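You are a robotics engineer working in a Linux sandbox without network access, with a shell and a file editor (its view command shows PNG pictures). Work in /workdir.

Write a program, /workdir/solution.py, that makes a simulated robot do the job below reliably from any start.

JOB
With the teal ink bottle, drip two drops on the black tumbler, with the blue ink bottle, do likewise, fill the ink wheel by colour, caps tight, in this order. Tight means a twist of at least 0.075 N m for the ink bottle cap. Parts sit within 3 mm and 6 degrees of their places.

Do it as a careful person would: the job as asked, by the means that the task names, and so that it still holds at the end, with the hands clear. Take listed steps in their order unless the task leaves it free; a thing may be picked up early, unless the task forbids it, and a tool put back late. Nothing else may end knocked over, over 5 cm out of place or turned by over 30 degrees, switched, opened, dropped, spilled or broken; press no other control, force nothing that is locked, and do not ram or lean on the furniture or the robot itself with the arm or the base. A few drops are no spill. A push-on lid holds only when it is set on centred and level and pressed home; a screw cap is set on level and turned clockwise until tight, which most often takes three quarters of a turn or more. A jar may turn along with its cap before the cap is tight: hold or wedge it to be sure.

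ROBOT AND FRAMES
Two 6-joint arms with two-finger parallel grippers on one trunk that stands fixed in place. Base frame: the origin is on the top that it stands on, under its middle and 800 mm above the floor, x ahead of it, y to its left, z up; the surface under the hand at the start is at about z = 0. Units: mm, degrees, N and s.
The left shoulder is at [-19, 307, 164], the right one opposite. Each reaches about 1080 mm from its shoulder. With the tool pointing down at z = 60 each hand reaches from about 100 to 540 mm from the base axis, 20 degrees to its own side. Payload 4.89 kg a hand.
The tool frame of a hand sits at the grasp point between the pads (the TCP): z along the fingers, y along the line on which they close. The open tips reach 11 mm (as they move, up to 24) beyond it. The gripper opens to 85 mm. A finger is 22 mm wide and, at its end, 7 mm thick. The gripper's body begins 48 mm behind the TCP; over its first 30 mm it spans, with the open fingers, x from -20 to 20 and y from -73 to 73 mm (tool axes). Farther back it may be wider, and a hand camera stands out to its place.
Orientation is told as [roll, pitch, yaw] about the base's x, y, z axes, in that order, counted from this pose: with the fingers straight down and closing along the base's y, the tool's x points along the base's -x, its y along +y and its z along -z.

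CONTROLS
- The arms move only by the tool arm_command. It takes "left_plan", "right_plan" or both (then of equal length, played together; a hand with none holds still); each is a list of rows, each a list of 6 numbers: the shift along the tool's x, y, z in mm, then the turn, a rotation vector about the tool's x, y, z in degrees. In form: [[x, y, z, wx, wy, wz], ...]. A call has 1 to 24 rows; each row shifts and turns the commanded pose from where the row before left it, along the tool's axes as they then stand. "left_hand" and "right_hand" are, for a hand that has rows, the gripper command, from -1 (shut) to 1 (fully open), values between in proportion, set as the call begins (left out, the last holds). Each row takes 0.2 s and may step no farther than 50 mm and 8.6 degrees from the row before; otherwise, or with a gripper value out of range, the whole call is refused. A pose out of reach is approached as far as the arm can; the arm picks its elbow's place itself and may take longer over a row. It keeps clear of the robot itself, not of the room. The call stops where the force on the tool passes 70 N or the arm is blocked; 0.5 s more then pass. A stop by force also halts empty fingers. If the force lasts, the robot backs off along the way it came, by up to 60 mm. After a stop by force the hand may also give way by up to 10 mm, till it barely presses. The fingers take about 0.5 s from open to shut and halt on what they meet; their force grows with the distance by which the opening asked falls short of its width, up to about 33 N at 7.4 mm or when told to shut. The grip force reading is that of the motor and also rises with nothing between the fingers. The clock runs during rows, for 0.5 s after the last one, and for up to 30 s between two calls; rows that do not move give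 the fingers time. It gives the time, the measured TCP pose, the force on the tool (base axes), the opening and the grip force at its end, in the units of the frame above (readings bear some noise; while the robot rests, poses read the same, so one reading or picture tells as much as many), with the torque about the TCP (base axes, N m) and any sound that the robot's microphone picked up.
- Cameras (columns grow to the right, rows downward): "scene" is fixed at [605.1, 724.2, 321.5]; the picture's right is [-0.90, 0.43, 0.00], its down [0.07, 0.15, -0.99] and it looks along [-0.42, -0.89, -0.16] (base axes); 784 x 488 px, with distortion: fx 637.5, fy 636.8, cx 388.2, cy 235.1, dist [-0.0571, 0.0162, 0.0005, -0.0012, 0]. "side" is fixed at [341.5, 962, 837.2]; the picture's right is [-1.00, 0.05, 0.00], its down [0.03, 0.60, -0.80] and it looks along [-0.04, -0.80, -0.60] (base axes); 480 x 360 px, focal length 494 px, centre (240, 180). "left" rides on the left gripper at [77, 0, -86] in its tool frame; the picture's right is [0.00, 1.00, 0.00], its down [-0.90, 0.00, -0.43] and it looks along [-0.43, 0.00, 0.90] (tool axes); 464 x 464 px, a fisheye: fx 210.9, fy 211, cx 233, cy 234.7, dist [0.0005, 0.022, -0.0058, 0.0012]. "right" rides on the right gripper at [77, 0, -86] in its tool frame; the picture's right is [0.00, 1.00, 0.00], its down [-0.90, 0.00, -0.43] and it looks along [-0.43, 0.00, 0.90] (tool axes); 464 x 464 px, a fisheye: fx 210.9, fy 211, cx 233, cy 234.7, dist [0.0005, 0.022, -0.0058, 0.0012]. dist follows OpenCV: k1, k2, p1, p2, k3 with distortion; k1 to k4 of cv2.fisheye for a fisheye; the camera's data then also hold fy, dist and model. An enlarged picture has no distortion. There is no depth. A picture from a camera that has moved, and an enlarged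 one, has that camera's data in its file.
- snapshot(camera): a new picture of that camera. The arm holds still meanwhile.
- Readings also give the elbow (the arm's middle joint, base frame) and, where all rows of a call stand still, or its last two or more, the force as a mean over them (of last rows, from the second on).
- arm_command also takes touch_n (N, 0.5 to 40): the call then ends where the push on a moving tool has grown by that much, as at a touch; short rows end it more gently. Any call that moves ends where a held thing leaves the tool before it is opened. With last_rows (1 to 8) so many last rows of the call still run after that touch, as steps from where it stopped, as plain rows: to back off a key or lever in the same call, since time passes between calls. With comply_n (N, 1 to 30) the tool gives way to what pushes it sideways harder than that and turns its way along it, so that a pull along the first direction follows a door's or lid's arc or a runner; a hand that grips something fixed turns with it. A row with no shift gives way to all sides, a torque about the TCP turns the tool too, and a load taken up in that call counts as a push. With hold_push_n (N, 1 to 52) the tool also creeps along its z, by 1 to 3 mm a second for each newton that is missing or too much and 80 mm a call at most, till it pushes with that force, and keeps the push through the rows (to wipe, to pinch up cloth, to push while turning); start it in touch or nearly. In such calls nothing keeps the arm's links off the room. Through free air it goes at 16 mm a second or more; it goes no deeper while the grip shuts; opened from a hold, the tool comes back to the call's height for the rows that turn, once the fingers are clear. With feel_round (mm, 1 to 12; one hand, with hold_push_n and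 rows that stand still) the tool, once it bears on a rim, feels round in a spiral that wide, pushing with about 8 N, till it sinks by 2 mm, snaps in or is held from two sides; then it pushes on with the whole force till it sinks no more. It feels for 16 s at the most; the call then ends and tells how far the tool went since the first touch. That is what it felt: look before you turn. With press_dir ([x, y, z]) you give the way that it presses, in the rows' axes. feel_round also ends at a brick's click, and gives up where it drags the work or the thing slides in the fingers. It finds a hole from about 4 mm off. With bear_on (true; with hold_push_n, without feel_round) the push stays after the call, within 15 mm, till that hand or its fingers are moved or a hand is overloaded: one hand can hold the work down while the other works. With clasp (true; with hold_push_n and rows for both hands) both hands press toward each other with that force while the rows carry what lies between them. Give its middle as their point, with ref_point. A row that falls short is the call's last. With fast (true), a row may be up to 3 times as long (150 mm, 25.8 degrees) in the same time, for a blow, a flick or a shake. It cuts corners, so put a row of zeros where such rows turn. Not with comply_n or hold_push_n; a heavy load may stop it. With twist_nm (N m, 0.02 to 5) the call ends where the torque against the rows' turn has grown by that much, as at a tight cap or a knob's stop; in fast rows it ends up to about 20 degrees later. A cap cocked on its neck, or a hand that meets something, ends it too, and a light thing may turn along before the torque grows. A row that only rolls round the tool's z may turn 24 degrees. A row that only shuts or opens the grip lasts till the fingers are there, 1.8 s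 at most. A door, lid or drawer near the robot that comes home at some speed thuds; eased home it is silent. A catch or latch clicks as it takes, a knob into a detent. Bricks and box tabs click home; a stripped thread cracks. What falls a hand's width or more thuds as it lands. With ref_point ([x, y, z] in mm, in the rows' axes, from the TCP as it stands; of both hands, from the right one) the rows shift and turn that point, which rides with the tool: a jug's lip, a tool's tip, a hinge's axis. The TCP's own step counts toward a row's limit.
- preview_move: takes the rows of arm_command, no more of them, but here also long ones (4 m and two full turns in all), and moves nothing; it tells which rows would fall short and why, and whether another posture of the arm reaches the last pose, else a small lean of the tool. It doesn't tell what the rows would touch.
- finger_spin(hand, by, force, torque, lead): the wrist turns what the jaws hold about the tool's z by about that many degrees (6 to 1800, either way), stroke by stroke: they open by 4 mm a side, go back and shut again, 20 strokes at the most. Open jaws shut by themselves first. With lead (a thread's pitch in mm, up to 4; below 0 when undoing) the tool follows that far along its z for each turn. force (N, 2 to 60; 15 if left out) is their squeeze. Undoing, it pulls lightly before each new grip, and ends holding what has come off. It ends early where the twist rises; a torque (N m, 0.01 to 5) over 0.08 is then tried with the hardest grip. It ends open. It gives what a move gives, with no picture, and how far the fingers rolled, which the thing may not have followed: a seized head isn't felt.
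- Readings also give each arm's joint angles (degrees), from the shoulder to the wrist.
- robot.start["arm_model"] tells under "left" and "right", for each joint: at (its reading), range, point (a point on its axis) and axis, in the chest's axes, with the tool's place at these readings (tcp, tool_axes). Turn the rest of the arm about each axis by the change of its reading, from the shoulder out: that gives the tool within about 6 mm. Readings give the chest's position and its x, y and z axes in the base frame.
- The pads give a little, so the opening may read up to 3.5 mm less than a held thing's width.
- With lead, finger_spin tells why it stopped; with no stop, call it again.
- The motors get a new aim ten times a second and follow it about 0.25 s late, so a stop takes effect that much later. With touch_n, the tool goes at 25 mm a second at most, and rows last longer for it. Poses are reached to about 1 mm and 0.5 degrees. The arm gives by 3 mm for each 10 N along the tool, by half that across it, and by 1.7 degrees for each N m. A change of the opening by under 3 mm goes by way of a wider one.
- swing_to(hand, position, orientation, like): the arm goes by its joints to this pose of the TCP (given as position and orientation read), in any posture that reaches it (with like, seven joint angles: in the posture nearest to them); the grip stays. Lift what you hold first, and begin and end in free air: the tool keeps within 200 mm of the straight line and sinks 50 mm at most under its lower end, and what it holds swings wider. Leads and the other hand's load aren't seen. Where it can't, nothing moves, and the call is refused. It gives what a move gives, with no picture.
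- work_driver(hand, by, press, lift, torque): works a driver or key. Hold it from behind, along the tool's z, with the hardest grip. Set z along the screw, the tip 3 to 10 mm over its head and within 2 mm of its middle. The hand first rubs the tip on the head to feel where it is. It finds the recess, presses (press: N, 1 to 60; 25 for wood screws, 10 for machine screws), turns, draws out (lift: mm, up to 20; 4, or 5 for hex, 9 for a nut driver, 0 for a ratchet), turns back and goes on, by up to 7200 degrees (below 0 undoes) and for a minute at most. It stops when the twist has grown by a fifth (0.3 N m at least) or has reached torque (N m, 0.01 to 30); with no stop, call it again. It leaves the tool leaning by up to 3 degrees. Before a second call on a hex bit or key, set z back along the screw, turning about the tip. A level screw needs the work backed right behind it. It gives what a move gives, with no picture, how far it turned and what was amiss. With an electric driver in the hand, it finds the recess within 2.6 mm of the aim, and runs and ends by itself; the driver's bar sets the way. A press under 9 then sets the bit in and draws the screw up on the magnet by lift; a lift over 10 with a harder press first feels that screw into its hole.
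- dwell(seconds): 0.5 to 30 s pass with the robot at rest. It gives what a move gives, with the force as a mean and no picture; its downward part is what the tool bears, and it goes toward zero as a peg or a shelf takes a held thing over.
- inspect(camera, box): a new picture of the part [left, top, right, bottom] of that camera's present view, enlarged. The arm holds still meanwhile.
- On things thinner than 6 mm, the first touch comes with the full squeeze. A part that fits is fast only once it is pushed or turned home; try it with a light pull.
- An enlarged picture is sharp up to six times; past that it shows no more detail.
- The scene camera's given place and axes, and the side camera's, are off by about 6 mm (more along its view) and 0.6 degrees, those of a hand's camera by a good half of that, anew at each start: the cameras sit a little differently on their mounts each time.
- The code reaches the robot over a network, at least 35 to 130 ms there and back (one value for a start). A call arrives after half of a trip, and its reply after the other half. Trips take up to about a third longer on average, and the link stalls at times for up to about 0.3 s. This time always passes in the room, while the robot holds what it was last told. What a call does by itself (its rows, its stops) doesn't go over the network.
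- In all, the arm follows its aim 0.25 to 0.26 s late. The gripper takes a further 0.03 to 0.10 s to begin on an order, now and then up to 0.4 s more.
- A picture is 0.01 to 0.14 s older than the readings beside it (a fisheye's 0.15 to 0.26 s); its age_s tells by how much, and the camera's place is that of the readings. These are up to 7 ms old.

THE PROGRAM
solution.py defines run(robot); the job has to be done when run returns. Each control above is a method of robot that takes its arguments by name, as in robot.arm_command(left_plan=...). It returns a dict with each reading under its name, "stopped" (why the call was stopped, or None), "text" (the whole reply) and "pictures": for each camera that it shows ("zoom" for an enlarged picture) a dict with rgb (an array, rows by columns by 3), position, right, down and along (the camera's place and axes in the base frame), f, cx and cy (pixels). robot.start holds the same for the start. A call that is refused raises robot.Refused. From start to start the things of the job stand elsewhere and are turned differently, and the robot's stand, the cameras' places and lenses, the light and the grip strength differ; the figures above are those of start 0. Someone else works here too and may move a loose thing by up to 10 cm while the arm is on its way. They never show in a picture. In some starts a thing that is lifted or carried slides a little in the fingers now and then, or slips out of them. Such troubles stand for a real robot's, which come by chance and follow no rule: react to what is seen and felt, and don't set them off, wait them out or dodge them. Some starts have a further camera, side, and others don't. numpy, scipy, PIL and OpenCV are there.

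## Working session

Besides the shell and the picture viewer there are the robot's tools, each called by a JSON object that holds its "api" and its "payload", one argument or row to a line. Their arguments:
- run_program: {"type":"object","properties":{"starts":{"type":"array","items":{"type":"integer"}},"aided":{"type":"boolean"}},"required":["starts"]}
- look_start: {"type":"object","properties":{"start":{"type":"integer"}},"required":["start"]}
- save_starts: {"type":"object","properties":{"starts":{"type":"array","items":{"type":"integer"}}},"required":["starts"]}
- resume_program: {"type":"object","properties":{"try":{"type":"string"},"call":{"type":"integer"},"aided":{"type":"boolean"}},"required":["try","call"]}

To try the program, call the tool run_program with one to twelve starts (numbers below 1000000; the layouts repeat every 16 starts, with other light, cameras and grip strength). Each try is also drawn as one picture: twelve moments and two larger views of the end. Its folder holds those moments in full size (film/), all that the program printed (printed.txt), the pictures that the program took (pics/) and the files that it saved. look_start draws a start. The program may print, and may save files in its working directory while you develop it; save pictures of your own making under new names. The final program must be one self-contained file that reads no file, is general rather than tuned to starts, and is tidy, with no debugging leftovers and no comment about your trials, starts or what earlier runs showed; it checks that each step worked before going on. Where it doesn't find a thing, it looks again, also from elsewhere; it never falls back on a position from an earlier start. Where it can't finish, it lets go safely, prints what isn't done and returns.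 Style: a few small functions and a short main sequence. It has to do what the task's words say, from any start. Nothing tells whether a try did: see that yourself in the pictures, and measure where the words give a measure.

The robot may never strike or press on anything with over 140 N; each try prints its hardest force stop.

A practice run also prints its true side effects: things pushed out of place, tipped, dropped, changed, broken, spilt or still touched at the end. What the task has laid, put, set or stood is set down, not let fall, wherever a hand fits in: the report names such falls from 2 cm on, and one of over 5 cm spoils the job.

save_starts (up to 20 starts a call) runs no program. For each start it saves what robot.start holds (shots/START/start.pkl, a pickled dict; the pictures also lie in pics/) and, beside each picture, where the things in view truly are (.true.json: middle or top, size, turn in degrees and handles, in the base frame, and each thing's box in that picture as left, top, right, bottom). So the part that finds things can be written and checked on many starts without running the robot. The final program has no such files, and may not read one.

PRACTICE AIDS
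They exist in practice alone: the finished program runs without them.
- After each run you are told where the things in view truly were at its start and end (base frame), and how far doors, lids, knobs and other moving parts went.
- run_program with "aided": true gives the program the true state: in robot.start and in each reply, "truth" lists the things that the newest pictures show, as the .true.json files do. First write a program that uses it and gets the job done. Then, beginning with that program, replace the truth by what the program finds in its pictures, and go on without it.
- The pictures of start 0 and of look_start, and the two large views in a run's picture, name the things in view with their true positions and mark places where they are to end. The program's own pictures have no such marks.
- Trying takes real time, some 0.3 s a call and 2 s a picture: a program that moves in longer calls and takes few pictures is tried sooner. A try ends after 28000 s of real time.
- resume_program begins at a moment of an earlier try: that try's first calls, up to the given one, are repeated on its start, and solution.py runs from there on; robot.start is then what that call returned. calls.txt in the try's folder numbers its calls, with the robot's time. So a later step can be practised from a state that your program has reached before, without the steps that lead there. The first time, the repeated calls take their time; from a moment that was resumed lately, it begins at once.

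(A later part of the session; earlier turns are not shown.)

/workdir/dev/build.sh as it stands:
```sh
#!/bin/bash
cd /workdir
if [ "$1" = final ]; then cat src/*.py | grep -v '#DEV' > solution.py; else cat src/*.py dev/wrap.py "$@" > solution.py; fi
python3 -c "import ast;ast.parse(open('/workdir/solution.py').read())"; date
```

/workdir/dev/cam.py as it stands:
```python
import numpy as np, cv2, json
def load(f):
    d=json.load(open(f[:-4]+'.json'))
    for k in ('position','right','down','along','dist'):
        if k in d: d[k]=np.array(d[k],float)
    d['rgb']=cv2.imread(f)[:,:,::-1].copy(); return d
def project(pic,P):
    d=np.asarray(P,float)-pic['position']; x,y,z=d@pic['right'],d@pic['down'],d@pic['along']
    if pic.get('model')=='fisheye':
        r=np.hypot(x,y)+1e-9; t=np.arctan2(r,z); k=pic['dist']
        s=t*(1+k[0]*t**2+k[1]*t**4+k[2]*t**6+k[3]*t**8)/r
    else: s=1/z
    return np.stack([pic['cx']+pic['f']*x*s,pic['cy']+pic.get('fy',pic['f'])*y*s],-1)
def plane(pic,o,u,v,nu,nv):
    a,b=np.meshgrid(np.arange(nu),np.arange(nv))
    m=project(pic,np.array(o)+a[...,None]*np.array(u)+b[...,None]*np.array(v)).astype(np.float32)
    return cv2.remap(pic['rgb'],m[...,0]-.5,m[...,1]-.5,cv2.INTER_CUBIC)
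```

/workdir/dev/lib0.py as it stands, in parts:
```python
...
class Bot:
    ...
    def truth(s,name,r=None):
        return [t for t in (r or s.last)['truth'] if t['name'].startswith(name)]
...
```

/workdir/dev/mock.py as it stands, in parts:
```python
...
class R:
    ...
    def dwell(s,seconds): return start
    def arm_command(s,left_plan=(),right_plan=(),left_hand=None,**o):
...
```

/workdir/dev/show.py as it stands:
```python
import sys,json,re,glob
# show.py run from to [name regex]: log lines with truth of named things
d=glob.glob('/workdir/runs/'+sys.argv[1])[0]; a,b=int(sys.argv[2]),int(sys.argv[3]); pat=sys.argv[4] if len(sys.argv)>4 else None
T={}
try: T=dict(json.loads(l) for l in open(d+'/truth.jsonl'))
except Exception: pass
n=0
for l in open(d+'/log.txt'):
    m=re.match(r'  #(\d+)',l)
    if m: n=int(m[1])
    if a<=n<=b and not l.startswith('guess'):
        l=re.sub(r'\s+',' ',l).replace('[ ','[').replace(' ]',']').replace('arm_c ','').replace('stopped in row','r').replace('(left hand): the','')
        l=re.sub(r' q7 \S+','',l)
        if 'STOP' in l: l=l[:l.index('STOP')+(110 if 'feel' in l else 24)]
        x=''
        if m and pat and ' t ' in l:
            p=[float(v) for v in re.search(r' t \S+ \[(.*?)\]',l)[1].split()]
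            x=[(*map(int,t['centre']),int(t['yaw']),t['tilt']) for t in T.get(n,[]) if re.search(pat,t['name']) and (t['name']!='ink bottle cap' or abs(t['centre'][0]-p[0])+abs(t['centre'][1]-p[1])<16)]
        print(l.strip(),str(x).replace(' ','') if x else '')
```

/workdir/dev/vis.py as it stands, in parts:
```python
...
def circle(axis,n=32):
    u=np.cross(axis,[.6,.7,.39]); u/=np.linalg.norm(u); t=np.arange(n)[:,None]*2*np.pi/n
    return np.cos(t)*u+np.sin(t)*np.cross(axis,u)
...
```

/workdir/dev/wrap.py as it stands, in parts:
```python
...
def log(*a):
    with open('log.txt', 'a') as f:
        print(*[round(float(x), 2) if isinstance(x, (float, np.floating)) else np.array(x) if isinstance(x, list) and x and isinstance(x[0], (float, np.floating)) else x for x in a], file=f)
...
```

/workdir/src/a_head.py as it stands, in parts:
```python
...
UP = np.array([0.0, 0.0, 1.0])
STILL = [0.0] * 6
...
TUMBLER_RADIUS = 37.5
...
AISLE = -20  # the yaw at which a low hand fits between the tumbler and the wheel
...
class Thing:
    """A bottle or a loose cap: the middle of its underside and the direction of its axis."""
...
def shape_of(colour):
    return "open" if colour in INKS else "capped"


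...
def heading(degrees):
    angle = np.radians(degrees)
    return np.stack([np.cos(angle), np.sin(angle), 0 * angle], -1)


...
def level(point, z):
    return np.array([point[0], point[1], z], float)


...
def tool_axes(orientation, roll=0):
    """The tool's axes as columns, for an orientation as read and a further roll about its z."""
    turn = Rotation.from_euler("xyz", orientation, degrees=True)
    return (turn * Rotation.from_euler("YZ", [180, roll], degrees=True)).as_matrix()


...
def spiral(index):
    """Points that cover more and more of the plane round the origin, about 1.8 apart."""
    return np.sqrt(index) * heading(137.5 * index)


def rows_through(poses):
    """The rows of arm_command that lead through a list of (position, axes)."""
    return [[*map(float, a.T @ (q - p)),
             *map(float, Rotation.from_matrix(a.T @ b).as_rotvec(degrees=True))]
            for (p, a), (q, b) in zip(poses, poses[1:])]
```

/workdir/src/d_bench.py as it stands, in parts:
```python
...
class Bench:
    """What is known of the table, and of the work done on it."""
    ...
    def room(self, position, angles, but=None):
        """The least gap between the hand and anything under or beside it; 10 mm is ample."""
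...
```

```bash
cd /workdir && cat > dev/t31.py <<'E'
exec(open('/workdir/dev/off.py').read())
import pickle
def bench_of(s):
    st=pickle.load(open(f'/workdir/shots/{s}/start.pkl','rb')); b=Bench(st); T={}
    for f in glob.glob(f'/workdir/shots/{s}/pics/*.true.json'):
        j=json.load(open(f))
        for t in (j if isinstance(j,list) else j['things']):
            if 'ink bottle' in t['name'] and t['centre'][2]<50: T[t['name']+str(t['centre'])]=t
    dy=50 if s in (0,5) else 0
    b.wheel=np.array([416,-200+dy,20.]); near,far=b.tumbler=[np.array([346,21.+dy,96]),np.array([347,258.+dy,96])]
    b.fixtures += [[*point, TUMBLER_RADIUS] for point in np.linspace(near, far, 10)[1:]]
    b.things=[Thing('cap' if 'cap' in t['name'] else shape_of(t['name'].split()[0]),level(t['centre'],0),UP,t['name'].split()[0]) for t in T.values()]
    return b
down, side, reach = (AISLE, 0, 0), (AISLE, 70, 0), level(5 * heading(AISLE), 32)
if __name__=='__main__':
  for s in (13,5):
    b=bench_of(s); dy=50 if s in (0,5) else 0
    print('x=',list(range(106,207,10)))
    for y in range(46+dy,-45+dy,-10):
        print('%4d'%y,*['%3d'%b.room(np.array([x,y,0])+reach,side) for x in range(106,207,10)],' |',*['%3d'%b.room(np.array([x,y,79]),down) for x in range(106,207,10)],' |',*['%3d'%b.room(np.array([x,y,26]),(AISLE,-30,0)) for x in range(146,207,10)])
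E
python3 dev/t31.py; for r in 035_start45 035_start67 035_start53; do grep 'touch_n' runs/$r/log.txt | grep -E '\[ *-?[0-9.]+ +(69|70)\.[0-9]? ' | sed -E 's/ +/ /g; s/ F .*q7 [-0-9.]+//' | cut -c1-100; done
```

```text
x= [106, 116, 126, 136, 146, 156, 166, 176, 186, 196, 206]
  46 -11 -13 -14 -14 -12 -15 -19 -22 -23 -22 -25  |   6  10  10  10  10  10  10  10  10  10  10  | -11  -7  -3   2   8  10  10
  36  -2  -4  -4  -4  -2  -6 -10 -12 -13 -12 -17  |  -2   3   9  10  10  10  10  10  10  10  10  | -21 -16 -11  -5   0   7  10
  26   6   5   5   5   6   2   0  -2  -3  -3  -9  | -10  -4   1   9  10  10  10  10  10  10  10  | -30 -25 -19 -13  -6   1   9
  16   5  10   8   5   4   6   9   7   6   4  -1  | -18 -12  -4   3  10  10  10  10  10  10  10  | -39 -33 -27 -20 -12  -4   3
   6   5   5   0  -3  -4  -1   3   9  10  10   5  | -26 -18 -10  -1   7  10  10  10  10  10  10  | -47 -41 -34 -26 -18 -10  -1
  -4  -4   0  -7 -12 -13  -9  -2   0   5  10   9  | -32 -23 -14  -5   3  10  10  10  10  10  10  | -55 -48 -40 -32 -23 -14  -5
 -14 -14  -9 -12 -21 -23 -15 -12  -8  -2   6  10  | -37 -27 -17  -8   1  10  10  10  10  10  10  | -62 -54 -45 -36 -27 -18  -8
 -24 -23 -17 -13 -22 -25 -19 -21 -15  -7   0   5  | -39 -29 -19  -9   0  10  10  10  10  10  10  | -68 -59 -49 -40 -30 -20 -11
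 -34 -31 -23 -15 -15 -16 -23 -26 -18 -13  -8   0  | -38 -28 -18  -8   1  10  10  10  10   6   5  | -71 -62 -52 -42 -32 -22 -12
 -44 -37 -28 -18  -8 -11 -18 -20 -21 -22 -14  -5  | -35 -25 -16  -6   2  10  10  10   4  -1  -3  | -72 -62 -52 -42 -32 -22 -12
x= [106, 116, 126, 136, 146, 156, 166, 176, 186, 196, 206]
  96 -11 -13 -14 -14 -12 -15 -19 -22 -23 -22 -25  |  10  10  10  10  10  10  10  10  10  10  10  |  10  10  10  10  10  10  10
  86  -2  -4  -4  -4  -2  -6 -10 -12 -13 -12 -17  |  10  10  10  10  10  10  10  10  10  10  10  |  10  10  10  10  10  10  10
  76   7   5   5   5   6   2   0  -2  -3  -3  -9  |  10  10  10  10  10  10  10  10  10  10  10  |  10  10  10  10  10  10  10
  66  10  10  10  10  10  10   9   7   6   4  -1  |  10  10  10  10  10  10  10  10  10  10  10  |   7  10  10  10  10  10  10
  56  10  10  10  10  10  10  10  10  10  10   5  |  10  10  10  10  10  10  10  10  10  10  10  |  -2   1   5  10  10  10  10
  46  10  10   8   7   9  10  10  10  10  10   9  |   6  10  10  10  10  10  10  10  10  10  10  | -11  -7  -3   2   8  10  10
  36   8   2  -1  -1   0   4  10  10  10  10  10  |  -2   3   9  10  10  10  10  10  10  10  10  | -21 -16 -11  -5   0   7  10
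  26   1  -4  -9 -10  -7  -1   2   6  10  10  10  | -10  -4   1   9  10  10  10  10  10  10  10  | -30 -25 -19 -13  -6   1   9
  16  -7 -10 -18 -20 -15  -9  -6   0   6  10  10  | -18 -12  -4   3  10  10  10  10  10  10  10  | -39 -33 -27 -20 -12  -4   3
   6 -15 -12 -22 -28 -18 -19 -14  -6   2   2   5  | -26 -18 -10  -1   7  10  10  10  10  10  10  | -47 -41 -34 -26 -18 -10  -1
 #70 arm_c plan=18 touch_n=5 t 123.5 [200.5 3.2 32.7] [ 0. 70. -19.8] 
 #103 arm_c plan=7 touch_n=3 t 165.6 [200.4 2.4 32.7] [ 0. 69.9 -19.7] STOP stopped in row 7 (left h
 #123 arm_c plan=18 touch_n=5 t 197.6 [150.7 20.7 80. ] [ -0.3 69.8 -20.2] STOP stopped in row 9 (le
 #161 arm_c plan=18 touch_n=5 t 276.5 [148.7 22.2 79.8] [ 0.6 69.8 -19.5] STOP stopped in row 9 (lef
 #195 arm_c plan=18 touch_n=5 t 347.9 [150.3 22.2 80. ] [ -0.3 69.9 -20.3] STOP stopped in row 9 (le
 #232 arm_c plan=18 touch_n=5 t 423.3 [150. 22. 80.] [ 0. 69.6 -20.2] STOP stopped in row 9 (left ha
 #82 arm_c plan=18 touch_n=5 t 129.6 [148. 14.5 32.2] [ 1.1 69.8 -19. ] 
 #114 arm_c plan=7 touch_n=3 t 168.2 [139.9 3.8 32.4] [ 0.1 69.7 -19.8] STOP stopped in row 6 (left 
 #134 arm_c plan=18 touch_n=5 t 200.6 [178.4 4.6 32.1] [ 0.1 69.9 -19.8] 
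 #166 arm_c plan=7 touch_n=3 t 239.4 [178.2 -6.3 33.6] [ -0.1 69.9 -19.7] STOP stopped in row 6 (lef
 #333 arm_c plan=7 touch_n=3 t 541.3 [210.6 10.8 21.3] [ -0.4 69.4 -20.4] STOP stopped in row 6 (lef
 #236 arm_c plan=18 touch_n=5 t 339.5 [141.4 59.1 32.5] [ 0.6 69.9 -19.5] 
 #313 arm_c plan=18 touch_n=5 t 456.9 [139.2 61.8 31.2] [ 0.7 69.7 -19.3] 
 #319 arm_c plan=12 touch_n=3 t 467.5 [140.1 58.9 30.7] [ -0.1 69.9 -20. ] STOP stopped in row 11 (l
 #356 arm_c plan=18 touch_n=5 t 545.5 [142.1 60. 32.2] [ 0.1 70. -20.1] 
 #380 arm_c plan=7 touch_n=3 t 579.4 [142.1 58.1 36.2] [ 0.4 70.1 -19.4] STOP stopped in row 5 (left
 #400 arm_c plan=18 touch_n=5 t 611.4 [180.8 59.8 32.8] [ -0.1 70.1 -20. ] 
 #424 arm_c plan=7 touch_n=3 t 647.5 [181.7 59.2 32.3] [ 1. 70.3 -19.4] STOP stopped in row 6 (left 
```

```bash
cd /workdir && python3 dev/show.py 035_start54 262 280 'cap|teal ink' | cut -c1-170 | grep -v inspect | sed -E 's/ F \[[^]]*\] M [-0-9.]+//'; python3 dev/show.py 035_start54 316 319 'cap|teal ink' | cut -c1-270; python3 - <<'E'
import json,glob
seen={}
for s in range(16):
    for f in glob.glob(f'/workdir/shots/{s}/pics/*.true.json'):
        j=json.load(open(f))
        for t in (j if isinstance(j,list) else j['things']):
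            c=t.get('centre') or t.get('top')
            if 'parch' in t['name']: seen[(s,'parch')]=sorted([tuple(map(int,c[:2])) for c in t['corners']])[:2]
            elif c and 60<c[0]<260 and -40<c[1]<330: seen[(s,t['name'])]=c
print(seen)
E
```

```text
#262 plan=1 hand=28.5 t 403.9 [372.7 -237.7 88.4] [0.1 -0.1 -60.3] w 28.3 g 0.0 [(469,-220,55,-159,0),(372,-237,85,35,0)]
#263 plan=13 hand=35.0 t 407.1 [162.5 -173.8 135.9] [-0.1 0.1 -59.9] w 35.5 g 0.0 [(469,-220,55,-159,0),(162,-175,17,-90,0)]
locate cap None 0.67 [162.49 -175.55 0.] [161.93 -175.73 0.] [0. 0. 1.] 
#265 plan=4 t 408.8 [160. -177. 61.8] [-0.1 0.1 -59.9] w 35.5 g 0.2 [(469,-220,55,-159,0),(162,-175,17,-90,0)]
#266 plan=2 t 409.8 [162.4 -175.5 62.] [-0.1 0.1 -59.9] w 35.5 g 0.0 [(469,-220,55,-159,0),(162,-175,17,-90,0)]
#267 plan=9 touch_n=5 t 412.1 [163.4 -175.6 25.6] [-0.1 0.1 -59.9] w 35.5 g 0.1 [(469,-220,55,-159,0),(162,-175,17,-90,0)]
#268 plan=1 hand=0.0 t 413.1 [163.3 -175.6 25.5] [-0.1 0.1 -59.9] w 21.2 g 29.5 [(469,-220,55,-159,0),(163,-175,17,-91,1)]
#269 plan=8 t 415.2 [164.8 -176.3 190.] [-0.1 0.2 -59.9] w 21.2 g 29.3 [(469,-220,55,-159,0),(164,-175,182,-91,1)]
#270 plan=8 t 417.4 [451.3 -269.2 200.9] [0.1 0. -60.] w 21.2 g 29.9 [(469,-220,55,-159,0),(451,-268,193,-91,1)]
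wheel 0.34 [416.2 -200.9 20.1] [0.4 0.52 0.51 0.43 0. 0.62 0.43 0.35 0.31] 
#272 plan=24 t 423.4 [472. -218. 133.5] [0.1 0.2 89.7] w 21.2 g 30.1 [(469,-220,55,-159,0),(472,-219,125,59,1)]
#273 plan=1 t 424.1 [472. -217.8 133.7] [0.1 0.1 89.7] w 21.2 g 30.2 [(469,-220,55,-159,0),(472,-219,125,59,1)]
#274 plan=2 t 425.1 [470.2 -220.2 133.7] [0.1 0.1 89.7] w 21.2 g 29.4 [(469,-220,55,-159,0),(470,-221,125,59,1)]
#275 plan=11 touch_n=3 t 427.0 [471.1 -220.2 109.8] [0.1 0.1 89.7] w 21.2 g 30.2 STOP r 7  force on the t [(469,-220,55,-159,0),(471,-221,102,58
cap teal 16.3 
#276 plan=4 t 428.4 [469. -220.8 133.7] [0.1 0.1 90.2] w 21.2 g 29.6 [(469,-220,55,-159,0),(469,-222,126,58,0)]
#277 plan=2 t 429.3 [468.9 -218.7 133.7] [0.1 0.1 90.2] w 21.2 g 30.0 [(469,-220,55,-159,0),(469,-220,126,58,0)]
#278 plan=11 touch_n=3 t 431.2 [467.5 -218. 109.7] [0.1 0.1 90.2] w 21.2 g 30.1 STOP r 7  force on the t [(469,-220,55,-159,0),(467,-219,102,58,0)
cap teal 16.2 
#279 plan=4 t 432.6 [469.8 -221. 133.7] [-0.3 0.1 90.2] w 21.2 g 29.7 [(469,-220,55,-159,0),(470,-222,125,58,0)]
#280 plan=11 touch_n=3 t 434.5 [471. -220.5 109.8] [-0.3 0.1 90.2] w 21.2 g 30.0 STOP r 7  force on the t [(469,-220,55,-159,0),(471,-221,102,58,0)]
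cap teal 16.3 
#316 plan=2 t 488.5 [465.4 -219.5 132.9] [0.1 0.2 90.] F [0.3 0.3 -0.2] M 0.03 w 21.2 g 29.9 [(469,-220,55,-159,0),(465,-220,125,57,0)]
#317 plan=11 touch_n=3 t 490.5 [464.7 -218.8 109.7] [0.1 0.2 90.] F [0. 0.6 0.8] M -0.01 w 21.2 g 29.6 STOP r 7  force on the t [(469,-220,55,-159,0),(465,-220,102,57,0)]
cap teal 16.2 
#318 plan=2 hold_push_n=8 feel_round=3.5 t 507.6 [466.9 -220.4 109.7] [-0.5 0. 90.2] F [0.4 0.5 8.3] M 0.02 w 21.2 g 29.5 {'the left tool went since the first touch': [1.2, -1.3, 0.0]} [(471,-221,55,-159,1),(467,-221,101,57,0)]
TROUBLE the cap does not go on its neck 
#319 plan=6 t 509.4 [466.7 -221.1 217.2] [0.4 0. 89.9] F [-0.2 0.5 0.4] M 0.0 w 21.2 g 29.8 [(470,-220,55,-159,0),(467,-222,209,57,0)]
{}
```

```bash
cd /workdir && cat > dev/t32.py <<'E'
import json,re,glob,sys,numpy as np
import cv2
im=np.full((640,1280,3),255,np.uint8)
for k in (0,1):
    for r in (1,2,3,4): cv2.circle(im,(320+640*k,320),r*60,(200,200,200))
for d in sorted(glob.glob('/workdir/runs/03[1-9]_*')):
    try: T=dict(json.loads(l) for l in open(d+'/truth.jsonl')); L=open(d+'/log.txt').read().split('\n')
    except Exception: continue
    seq=[]
    for i,l in enumerate(L):
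        if l.startswith('cap '):
            p=np.array(re.search(r' t \S+ \[(.*?)\]',L[i-1])[1].split(),float); seq.append((p,float(l.split()[2])))
        if 'hold_push_n=10' in l:
            q=np.array(re.search(r' t \S+ \[(.*?)\]',l)[1].split(),float)
            q0=np.array(re.search(r' t \S+ \[(.*?)\]',L[i-1] if 'feel' in L[i-1] else L[i-2])[1].split(),float)
            print(d[-11:],len(seq),'final-first',(q-seq[0][0])[:2].round(1),'final-last',(q-seq[-1][0])[:2].round(1), (q0-q)[:2].round(1)) if len(seq)>2 else 0
            seq=[]
        if 'TROUBLE the cap' in l:
            print(d[-11:],[tuple(p[:2]) for p,s in seq]); seq=[]
E
python3 dev/t32.py | sed 's/np.float64//g'; cat shots/3/pics/*side.true.json shots/3/pics/*scene.true.json | head -c 600; python3 - <<'E'
import json,glob
for d in sorted(glob.glob('/workdir/runs/03[125]_*')):
    T=[json.loads(l) for l in open(d+'/truth.jsonl')][:40]
    p=[t for n,ts in T for t in ts if 'parch' in t['name']][:1]
    o={t['name']:t['centre'] for n,ts in T for t in ts if 'centre' in t and 40<t['centre'][0]<280 and -40<t['centre'][1]<400 and 'ink bottle' not in t['name']}
    print(int(d[-2:])%16,[sorted([tuple(map(int,c[:2])) for c in t['corners']])[:2] for t in p],o)
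E
```

```text
031_start43 [((445.0), (-250.9)), ((444.3), (-249.3)), ((445.0), (-252.0)), ((446.4), (-248.9))]
031_start44 3 final-first [ 1.8 -1.4] final-last [0.6 0.9] [-0.3  0.4]
031_start46 3 final-first [ 1.2 -1. ] final-last [-1.4  0.8] [0.6 1.7]
031_start47 3 final-first [ 2.1 -3.4] final-last [ 1.2 -1.3] [0.1 0.6]
031_start47 6 final-first [2.4 0. ] final-last [-0.8  1.6] [-0.2  1.4]
031_start48 3 final-first [ 2.3 -1.3] final-last [-0.8 -0.7] [-0.3  0.3]
031_start51 3 final-first [ 1.4 -4.1] final-last [ 1.  -1.1] [0.  0.4]
031_start58 3 final-first [ 2.2 -1.6] final-last [0.3 0.3] [-0.3 -0.3]
031_start60 4 final-first [ 0.7 -1.2] final-last [ 0.7 -2.3] [-0.4 -0.3]
032_start49 6 final-first [2.3 1.5] final-last [-0.4  2.6] [-1.   0.7]
032_start52 3 final-first [-0.7 -1.9] final-last [-1.6  1.1] [-0.3  0.6]
032_start52 3 final-first [-1.2 -4.4] final-last [-1.1 -2.8] [-0.9  0.8]
035_start54 [((471.1), (-220.2)), ((467.5), (-218.0)), ((471.0), (-220.5)), ((471.3), (-218.7)), ((467.5), (-220.2)), ((472.1), (-221.0)), ((469.4), (-217.2)), ((468.5), (-222.4)), ((472.6), (-218.2)), ((467.4), (-218.6)), ((471.4), (-222.3)), ((469.2), (-217.2)), ((467.3), (-221.7)), ((473.8), (-220.5)), ((467.2), (-217.0)), ((468.7), (-223.6)), ((472.4), (-217.7)), ((464.7), (-218.8))]
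035_start67 6 final-first [ 2.8 -3.9] final-last [ 1.1 -0.6] [-0.4  0.2]
035_start67 3 final-first [-0.7 -3.9] final-last [-0.4 -1.5] [-0.3 -0.3]
035_start76 4 final-first [-1.   0.9] final-last [-3.5  0. ] [-0.2  1.1]
{"time_s": 0.0, "things": [{"name": "teal ink bottle", "centre": [211.0, -201.0, 43.0], "size": [29.0, 29.0, 86.0], "yaw": -71.0, "tilt": 0, "foot_top_z": [0.0, 86.0], "box": [261, 130, 271, 156]}, {"name": "black tumbler", "centre": [350.0, 135.0, 96.0], "size": [75.0, 75.0, 217.0], "yaw": 0.0, "tilt": 90, "foot_top_z": [43.0, 149.0], "box": [217, 188, 266, 282]}, {"name": "blue ink bottle", "centre": [229.0, -267.0, 43.0], "size": [29.0, 29.0, 86.0], "yaw": 103.0, "tilt": 0, "foot_top_z": [0.0, 86.0], "box": [250, 116, 260, 141]}, {"name": "red ink bottle", "centre": [285.0, -148.0, 43.0], "7 [[(202, 272), (224, -112)]] {}
11 [[(202, 272), (224, -112)]] {}
12 [[(202, 272), (224, -112)]] {}
13 [[(202, 272), (224, -112)]] {}
14 [[(202, 272), (224, -112)]] {}
15 [[(202, 272), (224, -112)]] {}
0 [[(202, 322), (224, -62)]] {}
1 [[(202, 272), (224, -112)]] {}
3 [[(202, 272), (224, -112)]] {}
10 [[(202, 272), (224, -112)]] {}
11 [[(202, 272), (224, -112)]] {}
12 [[(202, 272), (224, -112)]] {}
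7 [[(202, 272), (224, -112)]] {}
13 [[(202, 272), (224, -112)]] {}
1 [[(202, 272), (224, -112)]] {}
4 [[(202, 272), (224, -112)]] {}
7 [[(202, 272), (224, -112)]] {}
10 [[(202, 272), (224, -112)]] {}
13 [[(202, 272), (224, -112)]] {}
3 [[(202, 272), (224, -112)]] {}
13 [[(202, 272), (224, -112)]] {}
2 [[(202, 272), (224, -112)]] {}
5 [[(202, 322), (224, -62)]] {}
6 [[(202, 272), (224, -112)]] {}
8 [[(202, 272), (224, -112)]] {}
13 [[(202, 272), (224, -112)]] {}
3 [[(202, 272), (224, -112)]] {}
12 [[(202, 272), (224, -112)]] {}
```

```bash
cd /workdir && cat > dev/x1.py <<'E'
def run(robot):
    r=robot.dwell(seconds=0.5)
    p=np.array(r['left_position'],float); a=tool_axes(r['left_orientation'])
    def go(q):
        nonlocal p
        n=int(norm(q-p)/6)+2
        r=robot.arm_command(left_plan=rows_through([(x,a) for x in np.linspace(p,q,n)])+[STILL]); p=q
        return np.round(np.array(r['left_position'])-q,1)[:2]
    home=p+10*UP
    for i in range(14):
        t=home+spiral(i)
        print(i,np.round(spiral(i),1)[:2],go(t+20*UP),go(t),go(t))
E
dev/build.sh dev/x1.py
```

```text
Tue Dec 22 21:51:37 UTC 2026
```

{"api": "resume_program", "payload": {
  "try": "035_start54",
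  "call": 274
}}

```text
start 54: the program ran to its end; ended at 484 s after 43 calls; force stops 0; side effects: ink teal/cap is still touched; picture: runs/036_start54/film.png
truly, at the start (base frame, mm): teal ink bottle middle [211.0, -201.0, 43.0], turned -71.0 degrees; black tumbler middle [350.0, 135.0, 96.0], turned 0.0 degrees; blue ink bottle middle [211.0, -258.0, 43.0], turned -70.0 degrees; red ink bottle middle [289.0, -163.0, 43.0], turned 6.0 degrees; orange ink bottle middle [285.0, -217.0, 43.0], turned 136.0 degrees; yellow ink bottle middle [361.0, -337.0, 43.0], turned -89.0 degrees; green ink bottle middle [270.0, -273.0, 43.0], turned -77.0 degrees; purple ink bottle middle [154.0, -296.0, 43.0], turned -72.0 degrees; pink ink bottle middle [215.0, -377.0, 43.0], turned -105.0 degrees; white ink bottle middle [196.0, -129.0, 43.0], turned -98.0 degrees; ink bottle cap middle [162.0, -175.0, 17.0], turned -90.0 degrees; ink bottle cap middle [162.0, -233.0, 17.0], turned -90.0 degrees; ink bottle cap middle [270.0, -273.0, 73.0], turned -77.0 degrees; ink bottle cap middle [215.0, -377.0, 73.0], turned -105.0 degrees; ink bottle cap middle [285.0, -217.0, 73.0], turned 136.0 degrees; ink bottle cap middle [154.0, -296.0, 73.0], turned -72.0 degrees
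truly, at the end (base frame, mm): teal ink bottle middle [469.0, -220.0, 55.0], turned -159.0 degrees; black tumbler middle [350.0, 134.0, 96.0], turned -178.0 degrees; blue ink bottle middle [444.0, -250.0, 55.0], turned -119.0 degrees; red ink bottle middle [371.0, -164.0, 55.0], turned 6.0 degrees; orange ink bottle middle [407.0, -145.0, 55.0], turned 105.0 degrees; yellow ink bottle middle [444.0, -151.0, 55.0], turned -161.0 degrees; green ink bottle middle [470.0, -181.0, 55.0], turned -76.0 degrees; purple ink bottle middle [406.0, -255.0, 55.0], turned -82.0 degrees; pink ink bottle middle [372.0, -237.0, 55.0], turned 35.0 degrees; white ink bottle middle [358.0, -200.0, 55.0], turned -97.0 degrees; ink bottle cap middle [474.0, -222.0, 135.0], turned 58.0 degrees; ink bottle cap middle [162.0, -233.0, 17.0], turned -90.0 degrees; ink bottle cap middle [470.0, -181.0, 85.0], turned -76.0 degrees; lid middle [535.0, -255.0, 83.0], turned -92.0 degrees; lid middle [535.0, -180.0, 83.0], turned -65.0 degrees; ink bottle cap middle [406.0, -255.0, 85.0], turned -82.0 degrees
truly, parts that move: drive socket turns from 0 (shut) to 360 (open) degrees: 305.2 at the start, 305.2 to 3302.2 on the way, 3302.2 at the end; dial turns from 0 (shut) to 355 (open) degrees: 0 at the start, 0 to 0 on the way, 0 at the end
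0 [0. 0.] [ 0.6 -0.1] [ 0.8 -1.1] [ 0.8 -1.1]
1 [-0.7  0.7] [-0.6 -0.5] [-0.5  0.3] [-0.5  0.2]
2 [ 0.1 -1.4] [0.1 0.9] [ 1.  -0.4] [ 1.  -0.4]
3 [1.1 1.4] [ 0.  -0.4] [0.9 0.2] [0.9 0.2]
4 [-2.  -0.3] [0.2 0. ] [-0.2 -0.1] [-0.2 -0.1]
5 [ 1.9 -1.2] [0.7 0. ] [-0.1  0.1] [-0.1  0.1]
6 [-0.6  2.4] [0.  0.3] [-0.1  0.5] [-0.1  0.5]
7 [-1.2 -2.3] [0.7 1.3] [ 0.6 -0.2] [ 0.6 -0.1]
8 [2.7 1. ] [1.6 0. ] [ 1.7 -0.4] [ 1.7 -0.4]
9 [-2.8  1.1] [-0.2 -0.3] [0.7 0.1] [0.7 0.1]
10 [ 1.3 -2.9] [ 0.4 -0.3] [ 0.2 -0.2] [ 0.2 -0.1]
11 [1.  3.2] [0.7 0.2] [ 0.5 -0.9] [ 0.6 -0.9]
12 [-3.  -1.7] [ 0.  -0.1] [0.6 0.6] [0.6 0.6]
13 [ 3.5 -0.8] [ 0.2 -0.4] [ 1.  -0.6] [ 1.  -0.5]
```

```bash
cd /workdir && cat > dev/x1.py <<'E'
def run(robot):
    r=robot.dwell(seconds=0.5)
    p=np.array(r['left_position'],float); a=tool_axes(r['left_orientation'])
    def go(q,**k):
        nonlocal p,r
        n=int(norm(q-p)/6)+2
        r=robot.arm_command(left_plan=rows_through([(x,a) for x in np.linspace(p,q,n)])+[STILL],**k); p=q
        return np.r_[(np.array(r['left_position'])-q)[:2],r['left_orientation'][:2]]
    home=p+0*UP
    for d in (0.5,2,4,8,16,32):
        e=np.array([go(home+d*UP*(i%2)) for i in range(16)])
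        print(d,'mean',e.mean(0).round(2),'std',e.std(0).round(2),'diff',np.diff(e,axis=0).std(0).round(2))
    for i in range(6):
        go(np.array([473.5,-220,125.]))
        go(np.array([473.5,-220,100.]),touch_n=3); p=np.array(r['left_position'],float); p0=p
        e=np.array([go(p0+UP*(15+20*(i%2))) for i in range(10)])
        print(r['stopped'],p0,'mean',e.mean(0).round(2))
E
dev/build.sh dev/x1.py
```

```text
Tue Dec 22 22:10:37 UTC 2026
```

{"api": "resume_program", "payload": {
  "try": "035_start54",
  "call": 274
}}

```text
start 54: the program ran to its end; ended at 654 s after 169 calls; force stops 0; side effects: ink teal/cap is still touched; picture: runs/037_start54/film.png
truly, at the start (base frame, mm): teal ink bottle middle [211.0, -201.0, 43.0], turned -71.0 degrees; black tumbler middle [350.0, 135.0, 96.0], turned 0.0 degrees; blue ink bottle middle [211.0, -258.0, 43.0], turned -70.0 degrees; red ink bottle middle [289.0, -163.0, 43.0], turned 6.0 degrees; orange ink bottle middle [285.0, -217.0, 43.0], turned 136.0 degrees; yellow ink bottle middle [361.0, -337.0, 43.0], turned -89.0 degrees; green ink bottle middle [270.0, -273.0, 43.0], turned -77.0 degrees; purple ink bottle middle [154.0, -296.0, 43.0], turned -72.0 degrees; pink ink bottle middle [215.0, -377.0, 43.0], turned -105.0 degrees; white ink bottle middle [196.0, -129.0, 43.0], turned -98.0 degrees; ink bottle cap middle [162.0, -175.0, 17.0], turned -90.0 degrees; ink bottle cap middle [162.0, -233.0, 17.0], turned -90.0 degrees; ink bottle cap middle [270.0, -273.0, 73.0], turned -77.0 degrees; ink bottle cap middle [215.0, -377.0, 73.0], turned -105.0 degrees; ink bottle cap middle [285.0, -217.0, 73.0], turned 136.0 degrees; ink bottle cap middle [154.0, -296.0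, 73.0], turned -72.0 degrees
truly, at the end (base frame, mm): teal ink bottle middle [469.0, -220.0, 55.0], turned -159.0 degrees; black tumbler middle [350.0, 134.0, 96.0], turned -180.0 degrees; blue ink bottle middle [444.0, -250.0, 55.0], turned -119.0 degrees; red ink bottle middle [371.0, -164.0, 55.0], turned 6.0 degrees; orange ink bottle middle [407.0, -145.0, 55.0], turned 105.0 degrees; yellow ink bottle middle [444.0, -151.0, 55.0], turned -161.0 degrees; green ink bottle middle [470.0, -181.0, 55.0], turned -76.0 degrees; purple ink bottle middle [406.0, -255.0, 55.0], turned -82.0 degrees; pink ink bottle middle [372.0, -237.0, 55.0], turned 35.0 degrees; white ink bottle middle [358.0, -200.0, 55.0], turned -97.0 degrees; ink bottle cap middle [473.0, -221.0, 137.0], turned 56.0 degrees; ink bottle cap middle [162.0, -233.0, 17.0], turned -90.0 degrees; ink bottle cap middle [470.0, -181.0, 85.0], turned -76.0 degrees; lid middle [535.0, -255.0, 83.0], turned -92.0 degrees; lid middle [535.0, -180.0, 83.0], turned -65.0 degrees; ink bottle cap middle [444.0, -151.0, 85.0], turned -161.0 degrees
0.5 mean [ 0.41 -0.34  0.1   0.1 ] std [0.3  0.32 0.   0.  ] diff [0.29 0.37 0.   0.  ]
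2 mean [ 0.79 -0.28  0.11  0.1 ] std [0.26 0.31 0.02 0.  ] diff [0.17 0.37 0.04 0.  ]
4 mean [ 0.85 -0.34  0.14  0.1 ] std [0.31 0.43 0.05 0.  ] diff [0.44 0.6  0.09 0.  ]
8 mean [ 0.56 -0.25  0.1   0.11] std [0.57 0.5  0.   0.03] diff [0.57 0.62 0.   0.05]
16 mean [ 0.73 -0.48  0.1   0.1 ] std [0.32 0.4  0.   0.  ] diff [0.44 0.55 0.   0.  ]
32 mean [ 0.58 -0.11  0.13  0.1 ] std [0.34 0.37 0.05 0.  ] diff [0.42 0.54 0.08 0.  ]
None [ 473.8 -219.9  110. ] mean [ 0.31 -0.45  0.1   0.1 ]
None [ 473.3 -220.3  110. ] mean [ 0.17 -0.41  0.1   0.1 ]
None [ 474.5 -220.2  109.9] mean [-0.31  0.2   0.1   0.1 ]
None [ 473.2 -220.9  110.1] mean [-0.09  1.53  0.1   0.1 ]
None [ 474.3 -219.4  109.8] mean [-0.74  0.67  0.1   0.1 ]
None [ 472.4 -219.1  110.1] mean [ 0.27 -0.33  0.1   0.1 ]
```

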